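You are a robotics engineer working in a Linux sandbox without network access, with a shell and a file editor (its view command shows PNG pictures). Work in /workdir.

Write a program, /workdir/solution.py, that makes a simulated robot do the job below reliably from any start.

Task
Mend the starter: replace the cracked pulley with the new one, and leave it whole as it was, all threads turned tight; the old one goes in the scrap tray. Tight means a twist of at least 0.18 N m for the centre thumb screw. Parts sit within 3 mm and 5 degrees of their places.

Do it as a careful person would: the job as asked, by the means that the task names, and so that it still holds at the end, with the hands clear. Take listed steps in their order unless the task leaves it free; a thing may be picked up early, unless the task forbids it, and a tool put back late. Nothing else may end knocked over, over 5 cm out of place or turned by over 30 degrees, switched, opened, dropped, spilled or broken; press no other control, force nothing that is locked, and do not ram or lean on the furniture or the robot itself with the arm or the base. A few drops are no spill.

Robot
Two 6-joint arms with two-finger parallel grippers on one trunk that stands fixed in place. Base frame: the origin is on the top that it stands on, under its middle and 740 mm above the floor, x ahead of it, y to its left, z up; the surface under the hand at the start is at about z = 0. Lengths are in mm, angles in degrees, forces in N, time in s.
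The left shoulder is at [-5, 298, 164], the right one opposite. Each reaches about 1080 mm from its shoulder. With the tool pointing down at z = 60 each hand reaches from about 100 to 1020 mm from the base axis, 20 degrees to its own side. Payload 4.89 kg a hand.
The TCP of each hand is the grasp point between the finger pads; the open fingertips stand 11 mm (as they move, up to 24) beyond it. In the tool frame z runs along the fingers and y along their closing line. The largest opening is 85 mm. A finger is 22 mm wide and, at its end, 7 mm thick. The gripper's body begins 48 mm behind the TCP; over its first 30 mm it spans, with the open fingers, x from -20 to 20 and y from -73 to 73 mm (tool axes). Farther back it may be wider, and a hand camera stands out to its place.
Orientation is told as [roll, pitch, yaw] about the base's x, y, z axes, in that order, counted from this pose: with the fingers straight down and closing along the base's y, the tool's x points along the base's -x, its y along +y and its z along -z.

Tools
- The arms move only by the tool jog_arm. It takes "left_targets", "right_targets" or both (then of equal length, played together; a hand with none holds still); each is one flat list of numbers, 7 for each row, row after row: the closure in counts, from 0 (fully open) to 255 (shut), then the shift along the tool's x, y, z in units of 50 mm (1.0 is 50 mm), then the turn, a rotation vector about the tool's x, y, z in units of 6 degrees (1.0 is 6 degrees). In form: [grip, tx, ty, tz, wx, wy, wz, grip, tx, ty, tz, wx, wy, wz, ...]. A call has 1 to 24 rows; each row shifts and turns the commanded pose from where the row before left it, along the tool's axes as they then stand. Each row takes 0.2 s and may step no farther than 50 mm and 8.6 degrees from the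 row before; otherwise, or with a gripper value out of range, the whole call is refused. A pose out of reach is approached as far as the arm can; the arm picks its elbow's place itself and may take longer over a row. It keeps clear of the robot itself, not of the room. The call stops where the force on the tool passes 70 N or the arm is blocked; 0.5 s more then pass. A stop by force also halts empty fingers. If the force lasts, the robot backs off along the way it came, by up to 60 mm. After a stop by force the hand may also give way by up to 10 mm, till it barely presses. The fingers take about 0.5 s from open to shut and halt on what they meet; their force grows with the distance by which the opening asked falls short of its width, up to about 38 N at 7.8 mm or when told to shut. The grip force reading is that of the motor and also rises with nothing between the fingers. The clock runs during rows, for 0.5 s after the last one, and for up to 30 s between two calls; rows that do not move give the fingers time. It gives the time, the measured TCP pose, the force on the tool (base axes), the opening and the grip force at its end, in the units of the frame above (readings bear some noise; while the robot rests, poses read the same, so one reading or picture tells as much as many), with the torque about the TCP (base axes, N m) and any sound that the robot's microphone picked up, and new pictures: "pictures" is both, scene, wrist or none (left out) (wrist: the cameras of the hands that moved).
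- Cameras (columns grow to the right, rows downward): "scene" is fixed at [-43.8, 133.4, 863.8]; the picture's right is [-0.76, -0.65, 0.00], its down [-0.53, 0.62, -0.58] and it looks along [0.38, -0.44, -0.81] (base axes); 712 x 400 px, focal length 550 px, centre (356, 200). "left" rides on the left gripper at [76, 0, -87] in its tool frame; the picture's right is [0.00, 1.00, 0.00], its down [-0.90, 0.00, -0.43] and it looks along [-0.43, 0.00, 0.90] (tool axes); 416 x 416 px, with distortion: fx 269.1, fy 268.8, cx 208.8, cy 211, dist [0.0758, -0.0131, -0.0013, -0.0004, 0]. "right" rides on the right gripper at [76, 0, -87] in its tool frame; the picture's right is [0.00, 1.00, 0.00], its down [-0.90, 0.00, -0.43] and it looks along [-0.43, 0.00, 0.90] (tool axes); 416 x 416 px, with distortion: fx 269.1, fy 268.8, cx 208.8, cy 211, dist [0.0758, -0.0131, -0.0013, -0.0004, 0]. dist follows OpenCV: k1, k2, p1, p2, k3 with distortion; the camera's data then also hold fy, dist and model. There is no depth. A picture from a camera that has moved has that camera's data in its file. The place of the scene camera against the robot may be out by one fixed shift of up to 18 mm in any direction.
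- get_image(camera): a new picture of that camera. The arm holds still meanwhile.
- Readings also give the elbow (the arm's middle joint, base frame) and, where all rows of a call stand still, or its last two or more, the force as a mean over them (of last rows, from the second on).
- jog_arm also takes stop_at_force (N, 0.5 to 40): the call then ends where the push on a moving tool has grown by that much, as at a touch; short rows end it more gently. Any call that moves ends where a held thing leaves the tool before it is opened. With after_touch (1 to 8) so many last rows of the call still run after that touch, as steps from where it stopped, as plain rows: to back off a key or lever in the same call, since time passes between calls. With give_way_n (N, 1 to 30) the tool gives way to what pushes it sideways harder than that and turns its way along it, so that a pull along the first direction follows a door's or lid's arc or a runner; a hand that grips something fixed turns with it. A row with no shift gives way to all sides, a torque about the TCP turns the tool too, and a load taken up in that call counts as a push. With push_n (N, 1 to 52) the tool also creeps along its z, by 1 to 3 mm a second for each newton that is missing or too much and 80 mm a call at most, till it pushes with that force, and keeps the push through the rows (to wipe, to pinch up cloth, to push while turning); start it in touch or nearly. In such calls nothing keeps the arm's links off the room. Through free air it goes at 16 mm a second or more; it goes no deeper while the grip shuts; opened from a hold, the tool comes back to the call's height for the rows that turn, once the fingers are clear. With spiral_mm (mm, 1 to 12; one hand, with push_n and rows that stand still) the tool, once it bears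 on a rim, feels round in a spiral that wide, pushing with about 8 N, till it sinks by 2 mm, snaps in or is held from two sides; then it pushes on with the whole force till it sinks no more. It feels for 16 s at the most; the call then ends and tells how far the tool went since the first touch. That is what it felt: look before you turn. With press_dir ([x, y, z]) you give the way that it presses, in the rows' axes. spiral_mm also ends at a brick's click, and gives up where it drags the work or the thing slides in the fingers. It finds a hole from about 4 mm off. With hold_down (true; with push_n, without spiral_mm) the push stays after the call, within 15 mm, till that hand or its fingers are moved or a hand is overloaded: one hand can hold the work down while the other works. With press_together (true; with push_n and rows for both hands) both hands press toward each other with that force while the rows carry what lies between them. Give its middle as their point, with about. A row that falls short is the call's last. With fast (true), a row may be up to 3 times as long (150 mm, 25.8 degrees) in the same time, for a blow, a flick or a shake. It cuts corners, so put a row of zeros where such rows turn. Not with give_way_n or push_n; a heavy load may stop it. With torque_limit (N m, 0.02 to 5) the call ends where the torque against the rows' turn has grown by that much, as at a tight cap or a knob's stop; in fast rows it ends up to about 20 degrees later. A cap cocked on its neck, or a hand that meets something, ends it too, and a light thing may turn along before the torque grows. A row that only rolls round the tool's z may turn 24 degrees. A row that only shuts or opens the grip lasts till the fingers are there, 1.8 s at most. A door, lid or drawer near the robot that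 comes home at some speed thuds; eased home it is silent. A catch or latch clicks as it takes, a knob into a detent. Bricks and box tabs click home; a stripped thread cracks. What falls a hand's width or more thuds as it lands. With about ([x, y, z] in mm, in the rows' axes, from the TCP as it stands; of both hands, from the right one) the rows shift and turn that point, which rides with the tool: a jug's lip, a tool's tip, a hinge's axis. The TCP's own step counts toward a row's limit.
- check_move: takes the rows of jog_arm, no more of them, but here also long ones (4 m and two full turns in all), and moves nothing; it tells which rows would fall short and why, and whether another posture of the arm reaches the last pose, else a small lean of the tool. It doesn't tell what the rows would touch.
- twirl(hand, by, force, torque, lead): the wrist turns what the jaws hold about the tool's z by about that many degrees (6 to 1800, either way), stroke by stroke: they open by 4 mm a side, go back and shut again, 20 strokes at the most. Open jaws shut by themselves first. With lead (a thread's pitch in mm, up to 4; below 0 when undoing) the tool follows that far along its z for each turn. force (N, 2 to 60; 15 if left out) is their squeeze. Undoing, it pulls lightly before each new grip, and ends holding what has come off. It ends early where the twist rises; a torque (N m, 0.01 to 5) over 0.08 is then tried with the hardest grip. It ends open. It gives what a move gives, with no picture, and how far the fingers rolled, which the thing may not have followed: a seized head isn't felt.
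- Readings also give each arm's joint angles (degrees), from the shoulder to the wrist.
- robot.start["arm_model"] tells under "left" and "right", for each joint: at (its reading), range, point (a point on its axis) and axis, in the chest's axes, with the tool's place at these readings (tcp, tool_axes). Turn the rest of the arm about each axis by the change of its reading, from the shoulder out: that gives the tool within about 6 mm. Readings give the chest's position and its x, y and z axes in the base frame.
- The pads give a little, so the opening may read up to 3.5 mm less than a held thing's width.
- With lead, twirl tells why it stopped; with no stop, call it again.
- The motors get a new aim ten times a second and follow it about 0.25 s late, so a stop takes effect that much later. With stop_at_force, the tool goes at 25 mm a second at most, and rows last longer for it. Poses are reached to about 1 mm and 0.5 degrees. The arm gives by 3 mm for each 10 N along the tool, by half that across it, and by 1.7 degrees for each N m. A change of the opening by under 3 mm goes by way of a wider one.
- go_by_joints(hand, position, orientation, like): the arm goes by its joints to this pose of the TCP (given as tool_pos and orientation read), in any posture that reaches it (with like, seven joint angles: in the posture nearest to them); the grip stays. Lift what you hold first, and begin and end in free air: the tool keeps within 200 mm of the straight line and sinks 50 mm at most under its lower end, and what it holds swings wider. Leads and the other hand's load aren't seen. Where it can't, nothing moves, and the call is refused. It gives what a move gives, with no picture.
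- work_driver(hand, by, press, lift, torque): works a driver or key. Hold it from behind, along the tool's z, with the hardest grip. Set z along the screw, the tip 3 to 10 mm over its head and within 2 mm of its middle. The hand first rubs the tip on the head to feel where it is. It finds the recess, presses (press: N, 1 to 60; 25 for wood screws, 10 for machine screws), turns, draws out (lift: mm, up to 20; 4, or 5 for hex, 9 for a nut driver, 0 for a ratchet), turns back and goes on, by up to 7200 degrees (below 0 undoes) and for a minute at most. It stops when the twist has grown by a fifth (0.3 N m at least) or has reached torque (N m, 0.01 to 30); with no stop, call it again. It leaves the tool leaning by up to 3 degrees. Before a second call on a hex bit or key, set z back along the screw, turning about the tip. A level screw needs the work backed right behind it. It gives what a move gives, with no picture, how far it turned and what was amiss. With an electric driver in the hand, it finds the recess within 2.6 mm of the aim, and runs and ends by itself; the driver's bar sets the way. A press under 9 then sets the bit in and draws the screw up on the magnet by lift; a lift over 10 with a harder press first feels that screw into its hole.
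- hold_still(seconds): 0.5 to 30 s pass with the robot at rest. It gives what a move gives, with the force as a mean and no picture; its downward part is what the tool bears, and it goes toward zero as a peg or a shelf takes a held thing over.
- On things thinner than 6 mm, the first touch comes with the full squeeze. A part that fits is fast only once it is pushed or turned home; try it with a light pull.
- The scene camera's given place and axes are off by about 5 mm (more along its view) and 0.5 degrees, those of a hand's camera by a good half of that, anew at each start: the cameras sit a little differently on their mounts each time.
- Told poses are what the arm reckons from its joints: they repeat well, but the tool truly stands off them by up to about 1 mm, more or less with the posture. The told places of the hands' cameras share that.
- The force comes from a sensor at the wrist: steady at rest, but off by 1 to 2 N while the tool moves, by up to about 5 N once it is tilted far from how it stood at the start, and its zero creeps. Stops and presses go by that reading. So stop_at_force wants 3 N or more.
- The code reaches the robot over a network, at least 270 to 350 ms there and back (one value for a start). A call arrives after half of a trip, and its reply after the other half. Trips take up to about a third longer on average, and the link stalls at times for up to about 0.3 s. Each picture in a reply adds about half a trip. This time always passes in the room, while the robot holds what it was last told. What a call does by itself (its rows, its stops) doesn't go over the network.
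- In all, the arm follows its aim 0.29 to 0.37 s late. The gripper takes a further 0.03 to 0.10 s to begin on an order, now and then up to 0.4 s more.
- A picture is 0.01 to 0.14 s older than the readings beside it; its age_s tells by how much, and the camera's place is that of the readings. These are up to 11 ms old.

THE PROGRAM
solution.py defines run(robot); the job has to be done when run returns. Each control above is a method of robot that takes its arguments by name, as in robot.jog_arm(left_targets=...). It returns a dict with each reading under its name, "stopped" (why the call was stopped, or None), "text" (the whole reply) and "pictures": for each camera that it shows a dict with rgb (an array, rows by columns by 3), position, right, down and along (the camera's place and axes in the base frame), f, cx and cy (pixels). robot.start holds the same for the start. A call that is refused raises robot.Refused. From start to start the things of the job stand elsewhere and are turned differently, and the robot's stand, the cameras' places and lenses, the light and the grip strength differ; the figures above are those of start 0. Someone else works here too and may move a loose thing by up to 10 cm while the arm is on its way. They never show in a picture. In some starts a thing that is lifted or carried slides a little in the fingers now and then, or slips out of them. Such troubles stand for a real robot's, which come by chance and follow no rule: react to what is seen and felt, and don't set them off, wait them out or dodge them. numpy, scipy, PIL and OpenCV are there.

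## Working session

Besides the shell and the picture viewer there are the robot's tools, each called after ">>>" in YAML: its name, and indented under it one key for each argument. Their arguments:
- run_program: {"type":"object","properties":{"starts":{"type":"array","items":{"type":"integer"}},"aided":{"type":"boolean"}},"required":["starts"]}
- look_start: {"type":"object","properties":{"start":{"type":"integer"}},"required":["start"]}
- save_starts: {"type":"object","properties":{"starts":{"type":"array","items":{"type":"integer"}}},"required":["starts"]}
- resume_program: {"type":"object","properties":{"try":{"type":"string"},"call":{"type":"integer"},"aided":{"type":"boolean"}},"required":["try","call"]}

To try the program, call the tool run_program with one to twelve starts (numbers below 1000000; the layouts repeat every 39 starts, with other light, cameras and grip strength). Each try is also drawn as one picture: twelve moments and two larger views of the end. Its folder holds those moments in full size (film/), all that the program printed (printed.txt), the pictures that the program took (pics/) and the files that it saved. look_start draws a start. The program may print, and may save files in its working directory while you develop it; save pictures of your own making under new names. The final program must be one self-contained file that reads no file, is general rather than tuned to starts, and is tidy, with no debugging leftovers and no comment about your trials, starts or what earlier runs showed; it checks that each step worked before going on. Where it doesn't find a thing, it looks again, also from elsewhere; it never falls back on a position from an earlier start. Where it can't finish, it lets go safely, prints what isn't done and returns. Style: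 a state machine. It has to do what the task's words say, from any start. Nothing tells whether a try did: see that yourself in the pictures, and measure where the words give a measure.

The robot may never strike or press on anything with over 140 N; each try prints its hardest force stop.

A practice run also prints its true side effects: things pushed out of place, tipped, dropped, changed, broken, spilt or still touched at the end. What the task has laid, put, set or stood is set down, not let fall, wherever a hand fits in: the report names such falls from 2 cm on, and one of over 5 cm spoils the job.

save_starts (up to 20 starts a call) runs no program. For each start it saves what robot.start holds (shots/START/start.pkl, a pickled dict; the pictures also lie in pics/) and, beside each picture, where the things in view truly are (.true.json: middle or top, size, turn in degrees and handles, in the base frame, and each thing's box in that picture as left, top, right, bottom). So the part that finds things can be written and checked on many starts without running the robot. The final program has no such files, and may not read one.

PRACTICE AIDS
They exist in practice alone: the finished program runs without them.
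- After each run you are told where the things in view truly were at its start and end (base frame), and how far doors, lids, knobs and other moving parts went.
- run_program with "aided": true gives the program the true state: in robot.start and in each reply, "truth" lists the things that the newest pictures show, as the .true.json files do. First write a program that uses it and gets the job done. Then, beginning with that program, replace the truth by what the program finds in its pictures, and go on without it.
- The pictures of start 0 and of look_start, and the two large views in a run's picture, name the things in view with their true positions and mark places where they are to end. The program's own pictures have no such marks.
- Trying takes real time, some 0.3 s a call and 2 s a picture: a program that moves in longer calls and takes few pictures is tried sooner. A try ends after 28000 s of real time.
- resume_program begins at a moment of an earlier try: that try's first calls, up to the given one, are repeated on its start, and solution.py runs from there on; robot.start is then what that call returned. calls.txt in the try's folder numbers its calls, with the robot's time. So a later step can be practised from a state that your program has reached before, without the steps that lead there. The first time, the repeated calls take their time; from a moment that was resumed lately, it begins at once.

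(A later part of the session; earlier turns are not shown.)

```bash
cd /workdir && cat src/f_skills.py src/f_tumble.py
```

```text
# ---------------------------------------------------------------- finding, picking and placing

HIGH = 330.0        # a TCP height that clears everything on the bench
LOW_THINGS = 38.0   # what is no higher may be missing from the map
HOVER = 45.0        # over a grip, to look at the thing
PARKING = {'left': (-20, 450), 'right': (-150, 520)}        # bearing and distance from the arm's foot
LOOKOUTS = {'left': [((280, 60), -90), ((280, -120), -90), ((280, -300), -90), ((470, -260), -90),
                     ((200, -150), -150), ((420, -420), -90), ((450, -50), 0), ((250, 100), -170)],
            'right': [((200, -740), 30), ((340, -600), 60), ((380, -400), 90), ((300, -190), 130), ((480, -650), 90), ((470, -200), 130)]}


def grip_frame(thing, turn, lean):
    """The hand's frame for a grip: turned against the thing, and leaning about its closing line.

    The more it leans, the nearer to the pads' low corners it holds the thing, so that these go no deeper.
    """
    grip = thing.part.grip
    sine, cosine = abs(math.sin(math.radians(lean))), math.cos(math.radians(lean))
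    aside = np.clip(11 - (grip.depth - 2 * cosine) / max(sine, 1e-6), 0, 9)
    height = (grip.depth - (11 - aside) * sine) / cosine
    return nudged(nudged(nudged(thing.frame, [*grip.point, 0, 0, turn]), [0, 0, 0, 0, lean, 0]),
                  [-math.copysign(aside, lean), 0, fingertip_depth(grip.width) - height, 0, 0, 0])


class Handling:
    """What both arms can do with the things on the bench."""

    def __init__(self, robot):
        self.left, self.right = Arm(robot, 'left'), Arm(robot, 'right')
        self.room = Room()
        self.things = []

    def other(self, arm):
        return self.right if arm is self.left else self.left

    def standing(self):
        return [thing for thing in self.things if not thing.in_hand]

    # ---- getting about

    def detours(self, arm, start, goal):
        """Ways from one stance to another, as the stances between: straight, by a place to turn, or round the arm's foot."""
        ways = [[], [stance(start[:3], goal[5])], [stance(goal[:3], start[5])]]
        middle = (start[:3] + goal[:3]) / 2
        for away in (90, 170):
            aside = middle + away * heading(self.other(arm).bearing(middle))
            ways.append([stance(aside, start[5]), stance(aside, goal[5])])
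        first, sweep = arm.bearing(start), arm.bearing(goal) - arm.bearing(start)
        near, far = gap(start, arm.base), gap(goal, arm.base)
        for radius in ((near + far) / 2, 265, 300) if abs(sweep) > 30 else ():
            ways.append([stance(arm.base + np.interp(t, (0, 0.25, 0.75, 1), (near, radius, radius, far)) * heading(first + t * sweep),
                                start[5] + t * (goal[5] - start[5])) for t in np.linspace(0, 1, math.ceil(abs(sweep) / 20) + 1)[1:-1]])
        return ways

    def route(self, arm, goal, then=()):
        """The lowest clear path to a stance from which the stances `then` are in reach too, or None."""
        start, other = arm.aim, self.other(arm)
        if not all(arm.may_stand(st, other) for st in (goal, *then)):
            return None
        heights = self.room.heights(self.standing()).clip(LOW_THINGS)
        options = []
        for between in self.detours(arm, start, goal):
            way = np.array([start, *between, goal])
            run = np.cumsum([0, *(np.linalg.norm(np.diff(way[:, :2], axis=0), axis=1) + np.linalg.norm(np.diff(way[:, 3:], axis=0), axis=1) + 1e-3)])
            marks = np.union1d(run, np.arange(0, run[-1], 15))
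            passed = np.column_stack([np.interp(marks, run, column) for column in way.T])
            clear = maximum_filter1d(self.room.lowest(heights, arm, passed) + 10, 3)
            clear[[0, -1]] = np.maximum(clear[[0, -1]], (start[2], goal[2]))
            for floor in (clear, np.maximum(clear, HIGH))[:1 + (clear.min() < HIGH)]:
                corners = taut_line(marks, floor)
                passed[:, 2] = np.interp(marks, marks[corners], floor[corners])
                options.append((run[-1] + 4 * floor.max(), passed.copy(), np.union1d(corners, np.searchsorted(marks, run))))
        paths = ([*passed[corners], goal] for _, passed, corners in sorted(options, key=lambda option: option[0])
                 if all(arm.may_stand(st, other) for st in passed[1:]))
        for path in islice(paths, 8):
            reached = arm.reaches([*path, *then])
            if reached == len(path) + len(then):
                return path
            if reached >= len(path) or reached == len(path) - 1 and path[-2][2] > goal[2]:
                break
        return None

    def travel(self, arm, goal):
        path = self.route(arm, goal)
        if path is None or not arm.follow(path):
            raise Trouble(f'the {arm.side} arm does not get to {np.round(goal[:3])}')

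    def park(self, arm):
        bearing, distance = PARKING[arm.side]
        self.travel(arm, stance([*(arm.base + distance * heading(bearing))[:2], HIGH], arm.at[5] + bearing - arm.bearing(arm.at)))

    def can_work_at(self, arm, st):
        """Whether a stance is in reach from above, with some room for corrections."""
        inward = heading(self.other(arm).bearing(st) if arm is self.left else arm.bearing(st))
        nearer = st + [*(-3 * inward[:2]), -3, 0, 0, 0]
        return self.route(arm, raised(st, HOVER), [st, turned(nearer, 3), turned(nearer, -3)]) is not None

    def awkwardness(self, arm, st, heights):
        """A cost for working at a stance: the hand near something tall, or its camera toward the other arm."""
        other = self.other(arm)
        crowding = max(0.0, 1 - (gap(st, other.base) - 130) / 130)
        return (0.03 * min(100.0, max(0.0, self.room.lowest(heights, arm, [st])[0] - st[2] - 30))
                + 3 * crowding * (1 + math.cos(math.radians(st[5] - other.bearing(st)))))

    # ---- looking

    def recognise(self, arm, view, thing):
        """Correct a thing's pose from a picture.  Returns whether the picture shows it."""
        part, freedom = thing.part, ON_A_SURFACE if arm.calibrated else AT_ANY_HEIGHT
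        if thing.base is not None:
            if not self.recognise(arm, view, thing.base):
                return False
            if part is PAWL:
                fits = [match(view, part, thing.frame, 2, 8, freedom)]
            else:
                fits = [refine([view], part, thing.frame, (0.5, 0.5, 0.2, 0, 0, 1.5))]
                if not part.period or fits[0].quality < 0.6:
                    return fits[0].quality > 0.55 or view.shows_colour(part, thing.frame)
        else:
            fits = [match(view, part, thing.frame, 8, 12, freedom)]
            if fits[0].quality < 0.72:
                fits = [fit for fit in discover(view, part, thing.position, 170, thing.position[2], freedom)
                        if fit.quality > 0.75 and fit.cover > 0.3] + fits
        if fits[0].quality < 0.6 or fits[0].cover < 0.15:
            return False
        self.accept(thing, fits[0], thing.position[2])
        return True

    @staticmethod
    def accept(thing, fit, z):
        """Take over a fit, keeping the known height and, of the turns that look alike, the one nearest to the last."""
        yaw = yaw_of(fit.frame)
        if thing.offset is not None:
            yaw = yaw_of(thing.frame) + (wrapped(yaw - yaw_of(thing.frame), thing.part.period) if thing.part.period else 0)
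        thing.put(pose([*fit.frame[:2, 3], z], yaw), thing.base)

    def look_from(self, arm, position, yaw):
        """A picture with the hand upright at a place, or None if that is out of reach."""
        for st in sorted(arm.ways(pose(position, yaw)), key=lambda st: abs(st[5] - arm.at[5])):
            path = self.route(arm, st)
            if path is not None and arm.follow(path):
                return arm.look()
        return None

    def look_down_on(self, arm, point, height, back):
        """Yield pictures of a point from above, each from another side."""
        for yaw in arm.at[5] + np.array([0, -80, 80, 160, -160, -40, 40]):
            if view := self.look_from(arm, [*(point + back * heading(yaw))[:2], height], yaw):
                yield view

    def look_about(self, arm):
        """Yield pictures of the bench from high up."""
        for point, yaw in LOOKOUTS[arm.side]:
            if view := self.look_from(arm, [*point, HIGH], yaw):
                yield view

    @staticmethod
    def sighting(views, part, z):
        """The best fit of a part anywhere in these pictures, or None."""
        fits = [fit for view in views for fit in discover(view, part, (250, -250), 520, z, AT_ANY_HEIGHT)
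                if fit.quality > 0.75 and fit.cover > 0.22]
        return max(fits, default=None, key=lambda fit: sum(other.quality ** 4 * other.cover for other in fits
                                                           if gap(other.frame[:3, 3], fit.frame[:3, 3]) < 15))

    def scan(self, arm, wanted):
        """Look about until each wanted thing is seen, at the height given with it, and map the bench on the way."""
        views, missing = [], dict(wanted)
        for view in self.look_about(arm):
            views.append(view)
            if len(views) >= 4:
                for thing, z in list(missing.items()):
                    if fit := self.sighting(views, thing.part, z):
                        self.accept(thing, fit, missing.pop(thing))
                if not missing:
                    break
        if missing:
            raise Trouble('not to be seen: ' + ', '.join(thing.part.name for thing in missing))
        self.things += [thing for thing in wanted if thing not in self.things]
        for view in views:
            self.room.add(view, self.things)

    def find(self, arm, thing):
        """Look for a thing that is not where it was thought to be: first round about there, then everywhere."""
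        for height, back in ((150, 60), (270, 40)):
            for view in islice(self.look_down_on(arm, thing.position, height, back), 2):
                if self.recognise(arm, view, thing):
                    return
        if thing.base is not None:
            was = thing.position
            self.find(arm, thing.base)
            if gap(was, thing.position) > 15:
                return
        else:
            for view in self.look_about(arm):
                if fit := self.sighting([view], thing.part, thing.position[2]):
                    self.accept(thing, fit, thing.position[2])
                    return
        thing.fallen = thing.part.grip is not None
        raise Trouble(f'the {thing.part.name} is not to be seen')

    def calibrate(self, arm, thing):
        """Find how the camera truly sits on the hand, from pictures of one thing with the wrist turned all ways."""
        arm.open_to(FULL_OPENING, later=True)
        views, frames, places = [], [], [(0, 105), (55, 135), (25, 200)]
        wrists = sorted((-130, -65, 0, 65, 130), reverse=arm.wrist_at(arm.at) > 0)
        for index, wrist in enumerate(wrists):
            yaw = arm.wrist_sense * (wrist - arm.wrist_at(stance(thing.position, 0)))
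            for back, z in places[index % 2:] + places[:index % 2]:
                if view := self.look_from(arm, [*(thing.position + back * heading(yaw))[:2], z], yaw):
                    if not self.recognise(arm, view, thing):
                        self.find(arm, thing)
                        raise Trouble(f'the {thing.part.name} was not where it had been')
                    views.append(view)
                    frames.append(refine([view], thing.part, thing.frame, AT_ANY_HEIGHT, reaches=(8, 5, 3, 2)).frame)
                    break
        fit = refine(views, thing.part, thing.frame, (30, 30, 0.01, 0, 0, 30), mount_freedom=(2, 2, 4, 0.2, 0.2, 0.2), seeds=frames)
        if len(views) < 3 or fit.quality < 0.7:
            raise Trouble(f'the pictures of the {thing.part.name} do not agree')
        arm.mount, arm.calibrated = fit.mount, True
        self.accept(thing, fit, thing.position[2])

    @staticmethod
    def check_load(arm, view):
        """Measure how the held thing sits in the fingers; it may have slid down in them."""
        thing = arm.load
        axes = nudged(arm.frame, [0, 0, 5 - fingertip_depth(arm.width), 0, 0, 0])
        fits = [(refine([view], thing.part, pose((0, 0, -slid)) @ thing.frame, (0.7, 0.4, 0.7, 0, 0.5, 2), axes, reaches=(3, 2, 2)), slid)
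                for slid in np.arange(0, 14, 1.5)]
        fit, _ = max(fits, key=lambda pair: pair[0].quality - 0.015 * pair[1])
        if fit.quality > 0.4:
            thing.put(fit.frame, arm)
        return fit.quality

    # ---- picking and placing

    def placings(self, arm, seat, in_hand, from_yaw, heights):
        """(cost, turn on the seat, stance) for each way to set a thing on a seat, the cheapest first."""
        options = []
        for turn in seat.turns():
            for st in arm.ways(nudged(seat.frame, [0, 0, 0, 0, 0, turn]) @ np.linalg.inv(in_hand)):
                if arm.may_stand(st, self.other(arm)):
                    options.append((abs(st[5] - from_yaw) / 100 + self.awkwardness(arm, st, heights), turn, st))
        return sorted(options, key=lambda option: option[0])

    def choose_grip(self, arm, thing, seat, grips):
        """The best of some grips (turn, lean) and its stance, if possible such that the thing can be set on its seat too."""
        heights, options, placings = self.room.heights(), [], {}
        for turn, lean in grips:
            hand = grip_frame(thing, turn, lean)
            for st in (st for st in arm.ways(hand) if arm.may_stand(st, self.other(arm))):
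                cost = abs(st[5] - arm.at[5]) / 100 + self.awkwardness(arm, st, heights) + abs(lean) / 4
                ends = []
                if seat is not None:
                    kind = (lean, st[5]) if seat.period else lean
                    if kind not in placings:
                        placings[kind] = self.placings(arm, seat, np.linalg.inv(hand) @ thing.frame, st[5], heights)
                    ends = placings[kind]
                    cost += ends[0][0] if ends else 50
                options.append((cost, turn, lean, st, ends))
        fallback, hopeless = None, []
        for _, turn, lean, st, ends in sorted(options, key=lambda option: option[0]):
            if (fallback is None or ends and not any(ends is known for known in hopeless)) and self.can_work_at(arm, st):
                if seat is None or any(self.can_work_at(arm, end) for _, _, end in ends[:8]):
                    return turn, lean, st
                fallback = fallback or (turn, lean, st)
                hopeless.append(ends)
        if fallback is None:
            raise OutOfReach(f'the {thing.part.name} is out of reach')
        return fallback

    def hover_over(self, arm, thing, seat=None, grips=None):
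        """Bring the open hand over a thing and see it there.  Returns the stance in which to grip it."""
        arm.open_to(thing.part.grip.opening, later=True)
< truncated lines 274-276 >
...anned, HOVER))
            if not self.recognise(arm, arm.look(), thing):
                self.find(arm, thing)
                continue
            st = stance_of(grip_frame(thing, turn, lean), planned[5])
            if gap(st, planned) < 8 and abs(st[5] - planned[5]) < 8:
                return st
        raise Trouble(f'the {thing.part.name} does not stay where it was seen')

    @staticmethod
    def descend(arm, st):
        """Lower the open hand round a thing."""
        arm.move(raised(st, 30))
        if not arm.move(st, step=5, stop_at_force=7):
            arm.move(raised(arm.aim, HOVER))
            raise Trouble('the fingers met something on their way down')

    @staticmethod
    def take_hold(arm, thing, grip):
        """Note a thing as held, centred between the fingers."""
        offset = np.linalg.inv(arm.frame) @ thing.frame
        offset[1, 3] -= carried_by(offset, grip.point)[1]
        thing.offset, thing.base, arm.load, arm.grip = offset, arm, thing, grip

    def pick(self, arm, thing, st, grip):
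        """Grip a thing at a stance and lift it a little."""
        self.descend(arm, st)
        arm.open_to(grip.squeeze, later=True)
        arm.rest()
        if abs(arm.width - grip.width) > 0.5 * (grip.width - grip.squeeze):
            arm.open_to(grip.opening, later=True)
            arm.move(raised(arm.aim, HOVER))
            raise Trouble(f'the fingers did not close on the {thing.part.name}')
        frame, base = thing.frame, thing.base
        self.take_hold(arm, thing, grip)
        if not arm.move(raised(arm.aim, 12), step=4, stop_at_force=10):
            arm.move(st, step=4, stop_at_force=15)
            self.let_go(arm, frame, base)
            raise Trouble(f'the {thing.part.name} does not come free')

    @staticmethod
    def lower(arm, st, seat):
        """Feel the held thing down to a stance.  Returns whether it has got there."""
        if not arm.move(np.array([*st[:2], arm.aim[2], *st[3:]]), raised(st, seat.entry + 4), step=5, stop_at_force=7):
            return False
        free = arm.force[2]
        for depth in (2, 4.5, 7):
            if not arm.move(raised(st, -depth), step=1.3, stop_at_force=4) or arm.force[2] - free > 1.5:
                break
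        for radius in (0, 0.8, 1.5) if seat.entry else ():
            if arm.at[2] - st[2] < 2:
                break
            here = np.array([*st[:2], arm.aim[2], *st[3:]])
            twist = 2 * radius if seat.period else 0
            circle = [here + [*(radius * heading(a))[:2], 0, 0, 0, twist * math.sin(math.radians(2 * a))] for a in range(0, 450, 45)]
            arm.play(sum(arm.rows([here, *circle, here], 3, 4), []) + [arm.row()] * 6, here,
                     push_n=5, press_dir=[float(value) for value in -TOOL_AXES @ arm.frame[2, :3]])
            arm.aim[2] = arm.at[2] - 5 * GIVE
        return abs(arm.at[2] - st[2]) < (2 if seat.entry else 6)

    @staticmethod
    def let_go(arm, frame, base=None):
        thing, arm.load = arm.load, None
        thing.put(frame, base)
        arm.ease()
        arm.open_to(arm.grip.opening, later=True)
        arm.move(raised(arm.aim, HOVER))

    def place(self, arm, seat):
        """Set the held thing on a seat.  Returns whether that has worked; if not, the thing is still held."""
        thing = arm.load
        for _ in range(5):
            options = self.placings(arm, seat, thing.offset, arm.at[5], self.room.heights())
            turn, planned = next(((turn, st) for _, turn, st in options if self.can_work_at(arm, st)), (None, None))
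            if planned is None:
                return False
            hover = max(seat.entry + 12, LOW_THINGS + 10 - seat.frame[2, 3])
            self.travel(arm, raised(planned, hover))
            view = arm.look()
            self.check_load(arm, view)
            if seat.base is not None and not self.recognise(arm, view, seat.base):
                self.find(arm, seat.base)
                continue
            frame = nudged(seat.frame, [0, 0, 0, 0, 0, turn])
            st = stance_of(frame @ np.linalg.inv(thing.offset), planned[5])
            if gap(st, planned) > 8 or abs(st[5] - planned[5]) > 8:
                continue
            if self.lower(arm, st, seat):
                self.let_go(arm, frame, seat.base if seat.bears else None)
                return True
            arm.move(raised(st, hover), step=10)
            if seat.base is None:
                self.room.bare &= ~self.room.within(frame[:3, 3], thing.part.radius + 30)
                return False
        return False

    def room_for(self, thing):
        """A map of how far it is to anything but the bare bench and this thing."""
        bare = self.room.bare.copy()
        for other in self.standing():
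            if other is not thing and not other.in_doubt and other.base is not thing:
                bare &= ~self.room.under(other, 5)
        return distances(bare)

    def bench_seat(self, thing, near, arms):
        """A bare spot of the bench near a point, clear of everything, where all these arms can work."""
        room, from_tall = self.room_for(thing), distances(self.room.height < 120)
        cost = np.linalg.norm(self.room.grid - near[:2], axis=2) + 2 * (150 - from_tall).clip(0) + 3 * (thing.part.radius + 35 - room).clip(0)
        for arm in (self.left, self.right):
            cost += 3 * ((310 if arm in arms else 240) - np.linalg.norm(self.room.grid - arm.base[:2], axis=2)).clip(0)
        cost += 3 * (200 - np.linalg.norm(self.room.grid, axis=2)).clip(0)
        cost[room < thing.part.radius + 15] = np.inf
        for _ in range(8):
            spot = self.room.grid[np.unravel_index(cost.argmin(), cost.shape)]
            if np.isfinite(cost.min()) and self.can_work_at(arms[0], stance([*spot, 25], arms[0].bearing(spot))):
                return Seat(None, pose([*spot, 0]), 0, play=10)
            cost[self.room.within(spot, 50)] = np.inf
        raise Trouble(f'there is no room on the bench for the {thing.part.name}')

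    def resting_place(self, arm, thing):
        """Where a thing can be set down for a while."""
        return self.bench_seat(thing, thing.position, [arm])

    def transfer(self, arm, thing, seat):
        """Take a thing to its seat and see that it is there.  If it won't go there, set it down to be gripped anew."""
        if not seat.holds(thing):
            if arm.load is not thing:
                self.pick(arm, thing, self.hover_over(arm, thing, seat), thing.part.grip)
            if not self.place(arm, seat):
                self.place(arm, self.resting_place(arm, thing))
                raise Trouble(f'the {thing.part.name} does not go into its place from this grip')
        if not self.recognise(arm, arm.look(), thing):
            self.find(arm, thing)
        if not seat.holds(thing):
            raise Trouble(f'the {thing.part.name} does not sit right')


# ---------------------------------------------------------------- things that have fallen

LEAN_RANGE = (-35, 67)      # of the hand near the bench: camera down, camera up
FOUND = 0.35                # the least match of its outlines at which a thing counts as found


def hand_points(grip):
    """Points on the hand's surface, with the fingers anywhere between open and all but shut on a grip."""
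    tip, outer, across = -fingertip_depth(grip.width), grip.opening / 2 + 7, np.linspace(-11, 11, 5)
    half = [*product(across, np.linspace(grip.width / 2 + 1.5, outer, 4), (tip, tip + 6)),
            *((x, outer + 0.8 * (z - 6), tip + z) for x in across for z in (10, 14, 18, 23, 28)),
            *product((-20, 20), range(0, 74, 18), (35, 78)), *product((-100, -75), (0, 22), [62]),
            *((x, y, z) for z in range(90, 300, 25) for x, y in ((52, 0), (36, 36), (-36, 36)))]
    return np.vstack([half, np.multiply(half, (1, -1, 1))])


def fallen_grips(thing):
    """Yield the ways to grip a thing as it lies, across a level line: cost, grip, the hand's frame, its lean afterward.

    Leaning the hand about that line turns the thing toward the upright, by a quarter turn at a time.
    """
    axis, needed = thing.frame[:3, 2], min(tilt_of(thing.frame), 62 if thing.part is PAWL else 90)
    if thing.part is PAWL:
        along = direction_of(thing.frame[:3, :3] @ heading(PAWL_SLANT))
        ways = [(along + turn + skew, turn % 180 > 0, abs(skew) / 4) for turn in (0, 90, 180, 270) for skew in (0, -14, 14)]
    else:
        ways = [(direction_of(axis) + turn, True, 0) for turn in range(0, 360, 30 if abs(axis[2]) > 0.999 else 180)]
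    for (yaw, rights, cost), solid in product(ways, thing.part.solids):
        level = pose(yaw=yaw)
        corners = carried_by(np.linalg.inv(level) @ thing.frame, solid.corners)
        middle, width = middle_of(corners), np.ptp(corners[:, 1])
        if not 9 < width < 70:
            continue
        grip = Grip(carried_by(np.linalg.inv(thing.frame) @ level, middle), 0, (), width, 1.1 * width + 7, width - 7)
        tilt = wrapped(direction_of((axis[2], axis @ level[:3, 0])) + 1) - 1
        for lean, aside, depth in product(range(-30, 46, 15), (0, -7, 7), (6, 4.4, 3.4, 2.4)):
            hand = nudged(nudged(level, [*middle, 0, lean, 0]), [aside, 0, fingertip_depth(width) - depth, 0, 0, 0])
            after = np.clip(lean - rights * np.clip(tilt, -90, 90), *LEAN_RANGE)
            yield cost + max(0, needed - abs(after - lean)) / 8 + abs(lean) / 15 + abs(aside) / 5 + (6 - depth) / 2, grip, hand, after


class Salvage(Handling):
    """Finding a thing that has fallen, and bringing it upright onto the bare bench."""

    def crowding(self, hand, grip, floor, things):
        """How far the hand, with a margin, would reach below a floor or into some things."""
        points = carried_by(hand, hand_points(grip))
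        near = [thing for thing in things if gap(thing.position, hand[:3, 3]) < 350]
        return max(0.0, 1.5 - min([points[:, 2].min() - floor, *(thing.distance(points) for thing in near)]))

    def clears_tall_things(self, arm, st):
        return math.hypot(*st[3:5]) < 20 or self.room.lowest(self.room.heights(), arm, [st])[0] < st[2] + 60

    def leads(self, arm, thing, others):
        """Yield points where a fallen thing may lie: first round about where it fell, then anywhere."""
        centre, low = thing.middle, self.room.heights() < 30
        if thing.corners[:, 2].min() < 15:
            yield centre
        for half, pictures in ((170, islice(self.look_down_on(arm, centre, 200, -30), 4)), (450, self.look_about(arm))):
            views, grid = list(pictures), level_grid(centre, half, 4.0)
            fits = [tumbled([view for view in views if view.sees(point)], thing.part, point, others)
                    for point in blobs(views, thing.part, grid, low[self.room.cell(grid)], others)]
            for fit in sorted(fits, key=lambda fit: -fit.quality)[:3]:
                if fit.quality > 0.8 * FOUND:
                    yield carried_by(fit.frame, thing.part.middle)

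    def locate(self, arm, thing):
        """Find where and how a fallen thing lies, from slanting pictures all round it.  Returns these."""
        others = [(other.part, other.frame) for other in self.standing() if not other.in_doubt]
        arm.open_to(FULL_OPENING, later=True)
        for point in self.leads(arm, thing, others):
            views = list(islice(self.look_down_on(arm, point, 75 + point[2], -70), 4))
            if len(views) > 1 and (fit := tumbled(views, thing.part, point, others)).quality > FOUND:
                thing.put(pawl_at_rest(views, fit.frame) if thing.part is PAWL else fit.frame)
                return views
        raise Trouble(f'the {thing.part.name} is not to be found')

    def lies_ready(self, thing, views):
        """Whether a located thing stands upright and free on the bench.  If so, its exact pose is taken over."""
        upright = abs(thing.middle[2] - thing.part.middle[2]) < 8 and (tilt_of(thing.frame) < 35 or thing.part is SCREW)
        if not upright or self.room_for(thing)[self.room.cell(thing.middle)] < thing.part.radius + 6:
            return False
        fits = [fit for view in views for fit in discover(view, thing.part, thing.middle, 12, 0)
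                if fit.quality > 0.7 and fit.cover > 0.3 and gap(carried_by(fit.frame, thing.part.middle), thing.middle) < 4]
        if fits:
            self.accept(thing, max(fits, key=lambda fit: fit.quality), 0)
        return bool(fits)

    def pick_fallen(self, arm, thing, failed):
        """Take up a located thing, from another side than at the stances that have failed.  Returns the lean that rights it."""
        things = [thing, *(other for other in self.standing() if not other.in_doubt)]
        floor, heights, options = thing.corners[:, 2].min() - 1, self.room.heights(), []
        for cost, grip, hand, after in fallen_grips(thing):
            cost += 10 * self.crowding(hand, grip, floor, things)
            options += [(cost + abs(st[5] - arm.at[5]) / 200 + sum(8 for other in failed if np.linalg.norm(other - st) < 25), grip, st, after)
                        for st in arm.ways(hand) if arm.may_stand(st, self.other(arm))]
        options = sorted(options, key=lambda option: option[0])[:300]
        for _, grip, st, after in sorted(options, key=lambda option: option[0] + self.awkwardness(arm, option[2], heights))[:40]:
            if self.clears_tall_things(arm, st) and self.can_work_at(arm, st):
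                arm.open_to(grip.opening, later=True)
                self.travel(arm, raised(st, HOVER))
                failed.append(st)
                self.pick(arm, thing, st, grip)
                failed.clear()
                return after
        raise OutOfReach(f'the {thing.part.name} is out of reach')

    def set_down_leaning(self, arm, wanted):
        """Set the held thing on a clear spot of the bench, with the hand leaning as nearly as wanted as there is room for."""
        thing = arm.load
        seat = self.bench_seat(thing, thing.position, [arm])
        others = [other for other in self.standing() if not other.in_doubt]
        for lean in np.linspace(wanted, arm.aim[4], 1 + int(abs(wanted - arm.aim[4]) / 7)):
            hand = frame_of(np.array([0, 0, 0, 0, lean, 0]))
            corners = carried_by(hand @ thing.offset, thing.part.corners)
            foot = pose([*middle_of(corners)[:2], min(corners[:, 2].min(), carried_by(hand, hand_points(arm.grip))[:, 2].min())])
            for _, _, st in self.placings(arm, seat, np.linalg.inv(hand) @ foot, arm.at[5], self.room.heights()):
                if not self.crowding(frame_of(st), arm.grip, -2, others) and self.clears_tall_things(arm, st) and self.can_work_at(arm, st):
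                    self.travel(arm, raised(st, LOW_THINGS + 10))
                    self.lower(arm, st, seat)
                    self.let_go(arm, thing.frame)
                    return
        raise Trouble(f'there is no way to set the {thing.part.name} down')
```

```bash
cd /workdir && cat src/g_job.py src/z_dev.py src/y_*.py
```

```text
# ---------------------------------------------------------------- the job

class Repair(Salvage):
    """The job as a state machine.  Each state returns the next one, and may be entered again after trouble."""
    TRIES = 6                       # for each state
    REGRIPS = 8                     # for each fall
    PUSH, HARD_PUSH = 7.0, 13.0     # on the screw while turning it, so that the loose housing stays put
    TIGHT, TIGHT_AIM = 0.2, 0.235

    def __init__(self, robot):
        super().__init__(robot)
        self.housing, self.new, self.stand, self.tray = Thing(HOUSING), Thing(NEW_PULLEY), Thing(STAND), Thing(TRAY)
        self.old = Thing(OLD_PULLEY, pose((0, 0, PULLEY_SEAT)), self.housing)
        self.plate = Thing(PLATE, pose((0, 0, PLATE_SEAT)), self.housing)
        self.screw = Thing(SCREW, pose((0, 0, SCREW_HOME)), self.housing)
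        self.pawls = [Thing(PAWL, pin, self.old) for pin in PINS]
        self.pulley_seat = Seat(self.housing, pose((0, 0, PULLEY_SEAT)), 180, 33)
        self.pawl_seats = [Seat(self.new, pin, 360, 10) for pin in PINS]
        self.plate_seat = Seat(self.housing, pose((0, 0, PLATE_SEAT)), 0, 5)
        self.thread_seat = Seat(self.housing, pose((0, 0, THREAD_START)), 0, 6)
        self.stand_seat = Seat(self.stand, pose((0, 0, 8)), 0, 12, play=4, bears=False)
        self.tray_seat = Seat(self.tray, pose((0, 0, 4)), 0, play=20)
        self.wound = 0.0        # how far the screw has been turned in the present direction
        self.tightened = False
        self.interrupted, self.regrips, self.failed_grips = None, 0, []     # after a fall

    def run(self):
        state, troubles = self.park_right_arm, Counter()
        while state is not None:
            try:
                state = state()
            except Trouble as trouble:
                print(f'{state.__name__}: {trouble}')
                troubles[state] += 1
                if troubles[state] == self.TRIES:
                    self.give_up()
                    return
                if self.fallen_thing() and self.interrupted is None:
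                    self.interrupted, self.regrips = state, 0
                if self.interrupted:
                    state = self.find_fallen

    def give_up(self):
        """Set down what is held, lift the hands clear and tell what is left to do."""
        for arm in (self.left, self.right):
            with suppress(Trouble):
                if arm.load is not None:
                    self.place(arm, self.resting_place(arm, arm.load))
            with suppress(Trouble):
                if arm.load is not None:
                    arm.move(raised(arm.aim, -arm.load.position[2] - 3), step=4, stop_at_force=5)
                    self.let_go(arm, arm.load.frame)
                arm.ease()
                arm.open_to(max(arm.opening, min(FULL_OPENING, arm.width + 10)), later=True)
                arm.move(raised(arm.aim, max(0.0, 150 - arm.aim[2])))
        done = {'fitting the new pulley': self.new.base is self.housing,
                'fitting the pawls': all(pawl.base is self.new for pawl in self.pawls),
                'closing the starter and tightening its screw': self.tightened,
                'putting the old pulley in the scrap tray': self.old.base is self.tray}
        print('Not done: ' + '; '.join(step for step in done if not done[step]))

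    def resting_place(self, arm, thing):
        return self.stand_seat if thing is self.screw else super().resting_place(arm, thing)

    # ---- after a fall

    def fallen_thing(self):
        return next((thing for thing in self.things if thing.fallen), None)

    def working_arm(self):
        return self.right if self.tightened else self.left

    def find_fallen(self):
        arm, thing = self.working_arm(), self.fallen_thing()
        if arm.load is not None:
            self.set_down_leaning(arm, arm.aim[4])
        views = self.locate(arm, thing)
        if thing is self.screw and tilt_of(thing.frame) < 20 and np.linalg.norm(thing.position - self.thread_seat.frame[:3, 3]) < 6:
            thing.put(self.thread_seat.frame, self.housing)
        elif not self.lies_ready(thing, views):
            return self.right_fallen
        thing.fallen = False
        return self.find_fallen if self.fallen_thing() else self.resume

    def right_fallen(self):
        arm, thing = self.working_arm(), self.fallen_thing()
        self.regrips += 1
        if self.regrips > self.REGRIPS:
            raise Trouble(f'the {thing.part.name} does not come to stand upright')
        self.set_down_leaning(arm, self.pick_fallen(arm, thing, self.failed_grips))
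        return self.find_fallen

    def resume(self):
        """Go on with the job, looking again at what the falling thing may have knocked off its place."""
        state, self.interrupted = self.interrupted, None
        if self.screw.base is self.housing:
            return self.undo_screw if state == self.stow_screw else state
        return {self.fit_plate: self.fit_pawls, self.start_screw: self.fit_plate}.get(state, state)

    # ---- getting ready

    def park_right_arm(self):
        self.park(self.right)
        return self.survey

    def survey(self):
        self.scan(self.left, {self.housing: MAT_TOP, self.new: 0, self.stand: 0})
        self.things += [self.old, self.plate, self.screw, *self.pawls]
        return self.calibrate_left

    def calibrate_left(self):
        self.calibrate(self.left, self.housing)
        return self.undo_screw

    # ---- turning the screw

    def straddle_screw(self):
        """Bring the open fingers round the screw's head.  Returns that stance and the yaws between which it can turn."""
        arm = self.left
        roomy = [(turn, 0) for turn in ANY_WAY for st in arm.ways(grip_frame(self.screw, turn, 0))
                 if all(arm.may_stand(turned(st, angle), self.right) for angle in (-50, -25, 0, 25, 50))]
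        st = self.hover_over(arm, self.screw, grips=roomy or [(turn, 0) for turn in ANY_WAY])
        st = stance([*self.screw.position[:2], grip_frame(self.screw, 0, 0)[2, 3] + THREAD_START - self.screw.offset[2, 3]], st[5])
        self.descend(arm, st)
        limits = []
        for sense in (-1, 1):
            sweep = [s for s in (turned(st, sense * a) for a in range(12, 290, 12)) if abs(arm.wrist_at(s)) < WRIST_RANGE]
            limits.append(st[5] + sense * max(0, 12 * arm.reaches(sweep) - 4))
        if limits[1] - limits[0] < 50:
            self.leave_screw(st)
            raise Trouble('there is no room to turn the screw')
        return st, limits[0], limits[1]

    def leave_screw(self, st):
        arm = self.left
        arm.ease()
        arm.open_to(SCREW.grip.opening, later=True)
        arm.roll(st[5] - arm.aim[5], later=True)
        arm.move(raised(st, HOVER))

    def grip_screw(self, st, yaw, squeeze):
        """Let go of the screw's head, turn the wrist to a yaw and grip the head anew."""
        arm = self.left
        if arm.opening < SCREW.grip.width:
            arm.ease()
            arm.open_to(SCREW.grip.opening, later=True)
        arm.roll(yaw - arm.aim[5], later=True)
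        arm.move(stance(st[:3], yaw), later=True)
        arm.open_to(squeeze)
        if abs(arm.width - SCREW.grip.width) > 2.5:
            self.leave_screw(st)
            raise Trouble('the fingers did not close on the screw')

    def turn_screw(self, angle, push=PUSH, **options):
        """Turn the gripped screw (above 0 undoes), pushing on it.  Returns whether the turn ran to its end."""
        yaw = self.left.at[5]
        whole = self.left.roll(angle, before=2, push_n=push, **options)
        turn = self.left.at[5] - yaw
        if not whole and 'torque_limit' not in options:
            self.leave_screw(self.left.at)
            raise Trouble('the hand is blocked while it turns the screw')
        self.wound += abs(turn)
        self.screw.offset[2, 3] = np.clip(self.screw.offset[2, 3] + THREAD_PITCH * turn / 360, SCREW_HOME, THREAD_START)
        return whole

    def run_screw_in(self, st, first, last):
        """Turn the screw in, briskly at first, until it begins to bear."""
        arm = self.left
        while self.wound < FULL_TRAVEL + 1200:
            self.grip_screw(st, first, SCREW.grip.squeeze)
            brisk = min(first - last, FULL_TRAVEL - 330 - self.wound)
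            if brisk > 10 and not self.turn_screw(-brisk, torque_limit=0.12):
                return
            if arm.aim[5] > last + 10 and not self.turn_screw(last - arm.aim[5], row_angle=7, torque_limit=0.09):
                return
        self.leave_screw(st)
        raise Trouble('the screw does not get tight')

    def pull_screw_tight(self, st, first, last):
        """Turn the screw on by small steps with the hardest grip.  Returns the greatest twist that it took."""
        arm = self.left
        self.grip_screw(st, first, 0)
        zero, twists = arm.twist, [0.0]
        while arm.aim[5] > last + 5 and max(twists) < self.TIGHT_AIM and sum(twist > 0.15 for twist in twists) < 6:
            self.turn_screw(-5, self.HARD_PUSH, after=4)
            twists.append(arm.twist - np.clip(zero, -0.01, 0.04))
            if len(twists) > 6 and max(twists) < 0.07:
                break
        return max(twists)

    # ---- taking the starter apart

    def undo_screw(self):
        arm = self.left
        st, first, last = self.straddle_screw()
        enough = max(FULL_TRAVEL + 300, self.wound + 100)
        for _ in range(3):
            while self.wound < enough:
                self.grip_screw(st, first, 0 if self.wound == 0 else SCREW.grip.squeeze)
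                if self.wound == 0:
                    self.turn_screw(40, self.HARD_PUSH, row_angle=8)
                self.turn_screw(min(last - arm.aim[5], enough - self.wound + 10))
            arm.ease()
            arm.rest()
            self.take_hold(arm, self.screw, SCREW.grip)
            self.screw.offset[:2, 3] = 0
            arm.move(raised(arm.aim, 3), step=1.5, later=True)
            arm.rest()
            if -arm.force[2] < 1.6:
                arm.move(raised(arm.aim, 12), step=4)
                return self.stow_screw
            arm.move(raised(arm.aim, -3), step=1.5)
            arm.load, self.screw.base, self.screw.offset = None, self.housing, pose((0, 0, THREAD_START))
            enough += 360
        self.leave_screw(st)
        raise Trouble('the screw does not come out of its thread')

    def stow_screw(self):
        self.transfer(self.left, self.screw, self.stand_seat)
        return self.remove_plate

    def remove_plate(self):
        """The plate waits beyond the screw stand, out of the pulleys' way."""
        if self.plate.base is not None:
            beyond = self.stand.position + 90 * heading(direction_of(self.stand.position - self.new.position))
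            self.transfer(self.left, self.plate, self.bench_seat(self.plate, beyond, [self.left]))
        return self.read_pulley

    def read_pulley(self):
        """The lugs look alike every third of a turn; the pawls on the old pulley tell which way the shaft's wings lie."""
        for view in self.look_down_on(self.left, self.housing.position, 120, 55):
            if self.recognise(self.left, view, self.housing):
                scores = {}
                for turn in (0, 120, 240):
                    pulley = nudged(self.housing.frame, [0, 0, PULLEY_SEAT, 0, 0, turn])
                    scores[turn] = min(match(view, PAWL, pulley @ pin, 2, 10).quality for pin in PINS)
                turn = max(scores, key=scores.get)
                if scores[turn] > 0.6:
                    self.housing.put(nudged(self.housing.frame, [0, 0, 0, 0, 0, turn]))
                    return self.remove_pulley
        raise Trouble('the pawls on the old pulley are not to be seen')

    def remove_pulley(self):
        self.transfer(self.left, self.old, self.bench_seat(self.old, self.housing.position, [self.left, self.right]))
        return self.fit_pulley

    # ---- putting it together

    def fit_pulley(self):
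        self.transfer(self.left, self.new, self.pulley_seat)
        return self.fit_pawls

    def fit_pawls(self):
        for pawl, seat in zip(self.pawls, self.pawl_seats):
            self.transfer(self.left, pawl, seat)
        return self.fit_plate

    def fit_plate(self):
        self.transfer(self.left, self.plate, self.plate_seat)
        return self.start_screw

    def start_screw(self):
        self.transfer(self.left, self.screw, self.thread_seat)
        self.wound = 0.0
        return self.tighten_screw

    def tighten_screw(self):
        st, last, first = self.straddle_screw()
        twist = 0.0
        while twist < 0.07:
            self.run_screw_in(st, first, last)
            twist = self.pull_screw_tight(st, first, last)
        self.leave_screw(st)
        if twist < self.TIGHT:
            raise Trouble(f'the screw took a twist of only {twist:.2f} N m')
        self.tightened = True
        self.recognise(self.left, self.left.look(), self.screw)
        return self.park_left_arm

    # ---- clearing up

    def park_left_arm(self):
        self.park(self.left)
        return self.find_tray

    def find_tray(self):
        self.scan(self.right, {self.tray: 0})
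        return self.calibrate_right

    def calibrate_right(self):
        self.calibrate(self.right, self.old)
        return self.scrap_pulley

    def scrap_pulley(self):
        self.transfer(self.right, self.old, self.tray_seat)
        self.right.move(raised(self.right.aim, 100))
        print('The starter is mended, and the old pulley is in the scrap tray.')
        return None


def run(robot):
    Repair(robot).run()


# ================= development wrapper (not part of the final program) =================
import faulthandler, pickle, time, traceback
np.set_printoptions(suppress=True, linewidth=200, precision=1)
_L = open('log.txt', 'w')
_S = dict(t=0, n=0, truth=None, job=None)
def _log(*a):
    print('%6.1f' % _S['t'], *a, file=_L, flush=True); faulthandler.dump_traceback_later(600, exit=True, file=_L)
class _Robot:
    def __init__(s, r): s.r = r; s.start = r.start; s.Refused = r.Refused
    def check_move(s, **k):
        x = s.r.check_move(**k); _S['checks'] = _S.get('checks', 0) + 1
        if 'short' in x['text']: _log('      chk', x['text'][:130])
        return x
    def jog_arm(s, **k):
        x = s.r.jog_arm(**k); _S['t'] = x['t']; h = 'left' if 'left_targets' in k else 'right'
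        o = {a: b for a, b in k.items() if not a.endswith('targets') and a != 'pictures'}
        extra = ' | '.join(t for t in x['text'].split('\n') if not t.startswith(('left_', 'right_', 'chest', 't:', 'left joints', 'right joints')))
        _log('    jog', h[0], len(k[h + '_targets']) // 7, o or '', x[h + '_tool_pos'], x[h + '_orientation'], 'F', x[h + '_contact_force'], 'Mz', x[h + '_moment'][2], 'w', x[h + '_width'], x[h + '_gripper_force'], extra[:200])
        return x
    def get_image(s, **k):
        x = s.r.get_image(**k); _S['pic'] = x['pictures'][k['camera']]; _S['truth'] = x.get('truth'); return x
_NAMES = {'housing': 'recoil starter housing', 'pawl': 'starter pawl', 'thumb screw': 'centre thumb screw'}
_MID = {'housing': (0, -10, 0), 'pawl': (7, -1.45, 0)}
def _versus(thing):
    T = [t for t in _S['truth'] or [] if t['name'] == _NAMES.get(thing.part.name, thing.part.name)]
    if not T: return ''
    c = carried_by(thing.frame, _MID.get(thing.part.name, (0, 0, 0))); t = min(T, key=lambda t: gap(t['centre'], c))
    if thing.part is HOUSING: c = carried_by(pose(thing.position, t['yaw']), (0, -10, 0))
    return 'ERR %s z%.1f yaw %.1f tilt %s' % (c[:2] - t['centre'][:2], thing.position[2] - t['foot_top_z'][0], wrapped(yaw_of(thing.frame) - t['yaw'], thing.part.period) if thing.part.period else 0, t['tilt'])
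def _wrap(cls, name, after):
    f = getattr(cls, name); static = isinstance(cls.__dict__[name], staticmethod)
    def g(*a, **k):
        r = f(*a, **k); after(r, *([None] if static else []), *a, **k); return r
    g.__name__ = name; setattr(cls, name, staticmethod(g) if static else g)
def _looked(view, arm):
    _S['n'] += 1; job = _S['job']
    pickle.dump(dict(pic=_S['pic'], truth=_S['truth'], bench=arm.bench, mount=arm.mount, hand=view.hand, width=view.width, held=None if arm.load is None else (arm.load.part.name, arm.load.frame),
                     things=[(t.part.name, t.frame) for t in job.things if t.offset is not None and not t.in_doubt]), open('v%03d.pkl' % _S['n'], 'wb'))
    _log('  look', _S['n'], arm.side, arm.at)
_wrap(Arm, 'look', _looked)
_refine = refine
def refine(*a, **k):
    r = _refine(*a, **k); _S['fit'] = r; _S.setdefault('fits', []).append('%.2f/%.2f' % (r.quality, r.cover)); return r
def _fits():
    f = _S.pop('fits', []); return ' '.join(f[-5:])
_wrap(Handling, 'recognise', lambda r, s, arm, view, th: _log('  rec', th.part.name, r, _fits(), th.position, '%.1f' % yaw_of(th.frame), _versus(th)))
_wrap(Handling, 'check_load', lambda r, s, arm, view: _log('  load', arm.load.part.name, _fits() and '%.2f' % r, arm.load.offset[:3, 3], 'yaw %.1f tilt %.1f' % (yaw_of(arm.load.offset), tilt_of(arm.load.offset)), _versus(arm.load)))
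_wrap(Handling, 'take_hold', lambda r, s, arm, th, g: _log('  hold', th.part.name, th.offset[:3, 3], 'yaw %.1f' % yaw_of(th.offset)))
_wrap(Handling, 'calibrate', lambda r, s, arm, th: _log('  cal', np.round(arm.mount, 2).tolist(), _fits(), _versus(th)))
_wrap(Handling, 'lower', lambda r, s, arm, st, seat: _log('  lower', r, 'over %.1f' % (arm.at[2] - st[2]), 'miss', (arm.at - st)))
_wrap(Handling, 'bench_seat', lambda r, s, th, *a: _log('  spot', th.part.name, r.offset[:3, 3]))
_wrap(Repair, 'turn_screw', lambda r, s, a, *b, **k: a == -5 and _S.setdefault('tw', []).append(s.left.twist))
_wrap(Repair, 'pull_screw_tight', lambda r, s, *a: _log('  twists %.2f' % r, _S.pop('tw', []), 'wound %.0f' % s.wound))
_wrap(Handling, 'choose_grip', lambda r, s, arm, th, seat, g: _log('  NOTE' if r[1] else '  grip', th.part.name, 'turn', r[0], 'lean', r[1], r[2]))
_wrap(Repair, 'straddle_screw', lambda r, s: _log('  straddle', r))
for _n in [n for n, f in vars(Repair).items() if callable(f) and f.__code__.co_argcount == 1 and n not in ('run', 'straddle_screw', 'leave_screw', 'fallen_thing', 'working_arm') and not n.startswith('_')]:
    def _mk(f, n):
        def g(s):
            if n == _S.get('stop'): _log('  NOTE reached', n); return None
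            _log('STATE', n); _S['state'] = n; t0 = time.process_time()
            try: return f(s)
            except Trouble as e:
                _log('TROUBLE', n, e); raise
            finally:
                _log('  end', n, 'cpu %.1f' % (time.process_time() - t0))
                if n in ('survey', 'find_tray'): pickle.dump((s.room.bare, s.room.height), open('room.pkl', 'wb'))
        g.__name__ = n; return g
    setattr(Repair, _n, _mk(getattr(Repair, _n), _n))
_BOX = {'pawl': (7, -1.45, 5), 'thumb screw': (0, 0, 15.5), 'friction plate': (0, 0, 7), 'new pulley': (0, 0, 16), 'cracked pulley': (0, 0, 16)}
_tumbled = tumbled
def tumbled(views, part, near, others):
    fit = _tumbled(views, part, near, others); c = carried_by(fit.frame, _BOX[part.name])
    T = [t for t in _S.get('seen', []) if t['name'] == _NAMES.get(part.name, part.name)]
    t = min(T, key=lambda t: gap(t['centre'], c)) if T else None
    _log('  TUMBLE', part.name.replace(' ', '_'), _S['n'] - len(views) + 1, _S['n'], *np.round(near), 'q%.2f' % fit.quality, c, 'tilt %.0f' % tilt_of(fit.frame), t and 'ERR %s' % (c - t['centre']), t and {k: t[k] for k in ('centre', 'tilt')})
    return fit
def _seen(view, arm):
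    _S['hist'] = (_S.get('hist', []) + [_S['truth'] or []])[-3:]; _S['seen'] = sum(_S['hist'], [])
_wrap(Arm, 'look', _seen)
_wrap(Salvage, 'lies_ready', lambda r, s, th, v: _log('  NOTE ready', r, 'tilt %.0f' % tilt_of(th.frame), _fits()))
_wrap(Salvage, 'pick_fallen', lambda r, s, arm, th, f: _log('  NOTE picked w %.1f/%.1f' % (arm.width, arm.grip.width), 'lean %.0f -> %.0f' % (arm.aim[4], r), 'in hand', carried_by(th.offset, arm.grip.point) + [0, 0, fingertip_depth(arm.grip.width)]))
_wrap(Salvage, 'set_down_leaning', lambda r, s, arm, w: _log('  NOTE set down', arm.at))
_init = Repair.__init__
def _init2(s, robot): _init(s, robot); _S['job'] = s
Repair.__init__ = _init2
_run = run
def run(robot):
    try: _run(_Robot(robot))
    except Exception:
        _log(traceback.format_exc()); print(traceback.format_exc()[-600:])
    faulthandler.cancel_dump_traceback_later()


# ---- dev: let go of the load somewhere along a route
import random
_rng = random.Random()
_follow = Arm.follow
_CHANCE = {'thumb screw': .55, 'friction plate': .45, 'pawl': .55, 'new pulley': .5, 'cracked pulley': .4}
_TIMES = 1
def _follow2(arm, path):
    job = _S['job']
    if arm.load is None or arm.load.fallen or _S.setdefault('rolled', {}).get(id(arm.load), []).count(_S.get('state')) >= _TIMES: return _follow(arm, path)
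    _S['rolled'].setdefault(id(arm.load), []).append(_S.get('state'))
    if _rng.random() > _CHANCE.get(arm.load.part.name, 0): return _follow(arm, path)
    u = min(1, max(0, _rng.uniform(-0.1, 1.0)))
    way = np.array([arm.aim, *path]); run = np.cumsum([0, *np.linalg.norm(np.diff(way[:, :3], axis=0), axis=1) + 1e-3])
    at = lambda d: np.array([np.interp(d, run, c) for c in way.T])
    d = run[1] * 0.7 + u * (run[-1] - run[1] * 0.7)
    _log('  NOTE induced drop of', arm.load.part.name, 'u %.2f' % u, at(d))
    thing, arm.load, start = arm.load, None, arm.at
    for st in [*way[1:][run[1:] < d], at(d)]: arm.move(st, later=True)
    arm.waiting.append(arm.row())
    arm.opening = arm.grip.opening
    end = min(run[-1], d + _rng.uniform(30, 140))
    arm.waiting += [arm.row()]; arm.move(*way[(run > d) & (run < end)], at(end), step=30, later=True); arm.rest()
    arm.load = thing; arm.lose_load(start)
Arm.follow = _follow2
_CHANCE = {'pawl': 1}; _TIMES = 1; _S['stop'] = 'fit_plate'
_CHANCE = {'thumb screw': 1}; _TIMES = 2; _S['stop'] = 'remove_plate'
```

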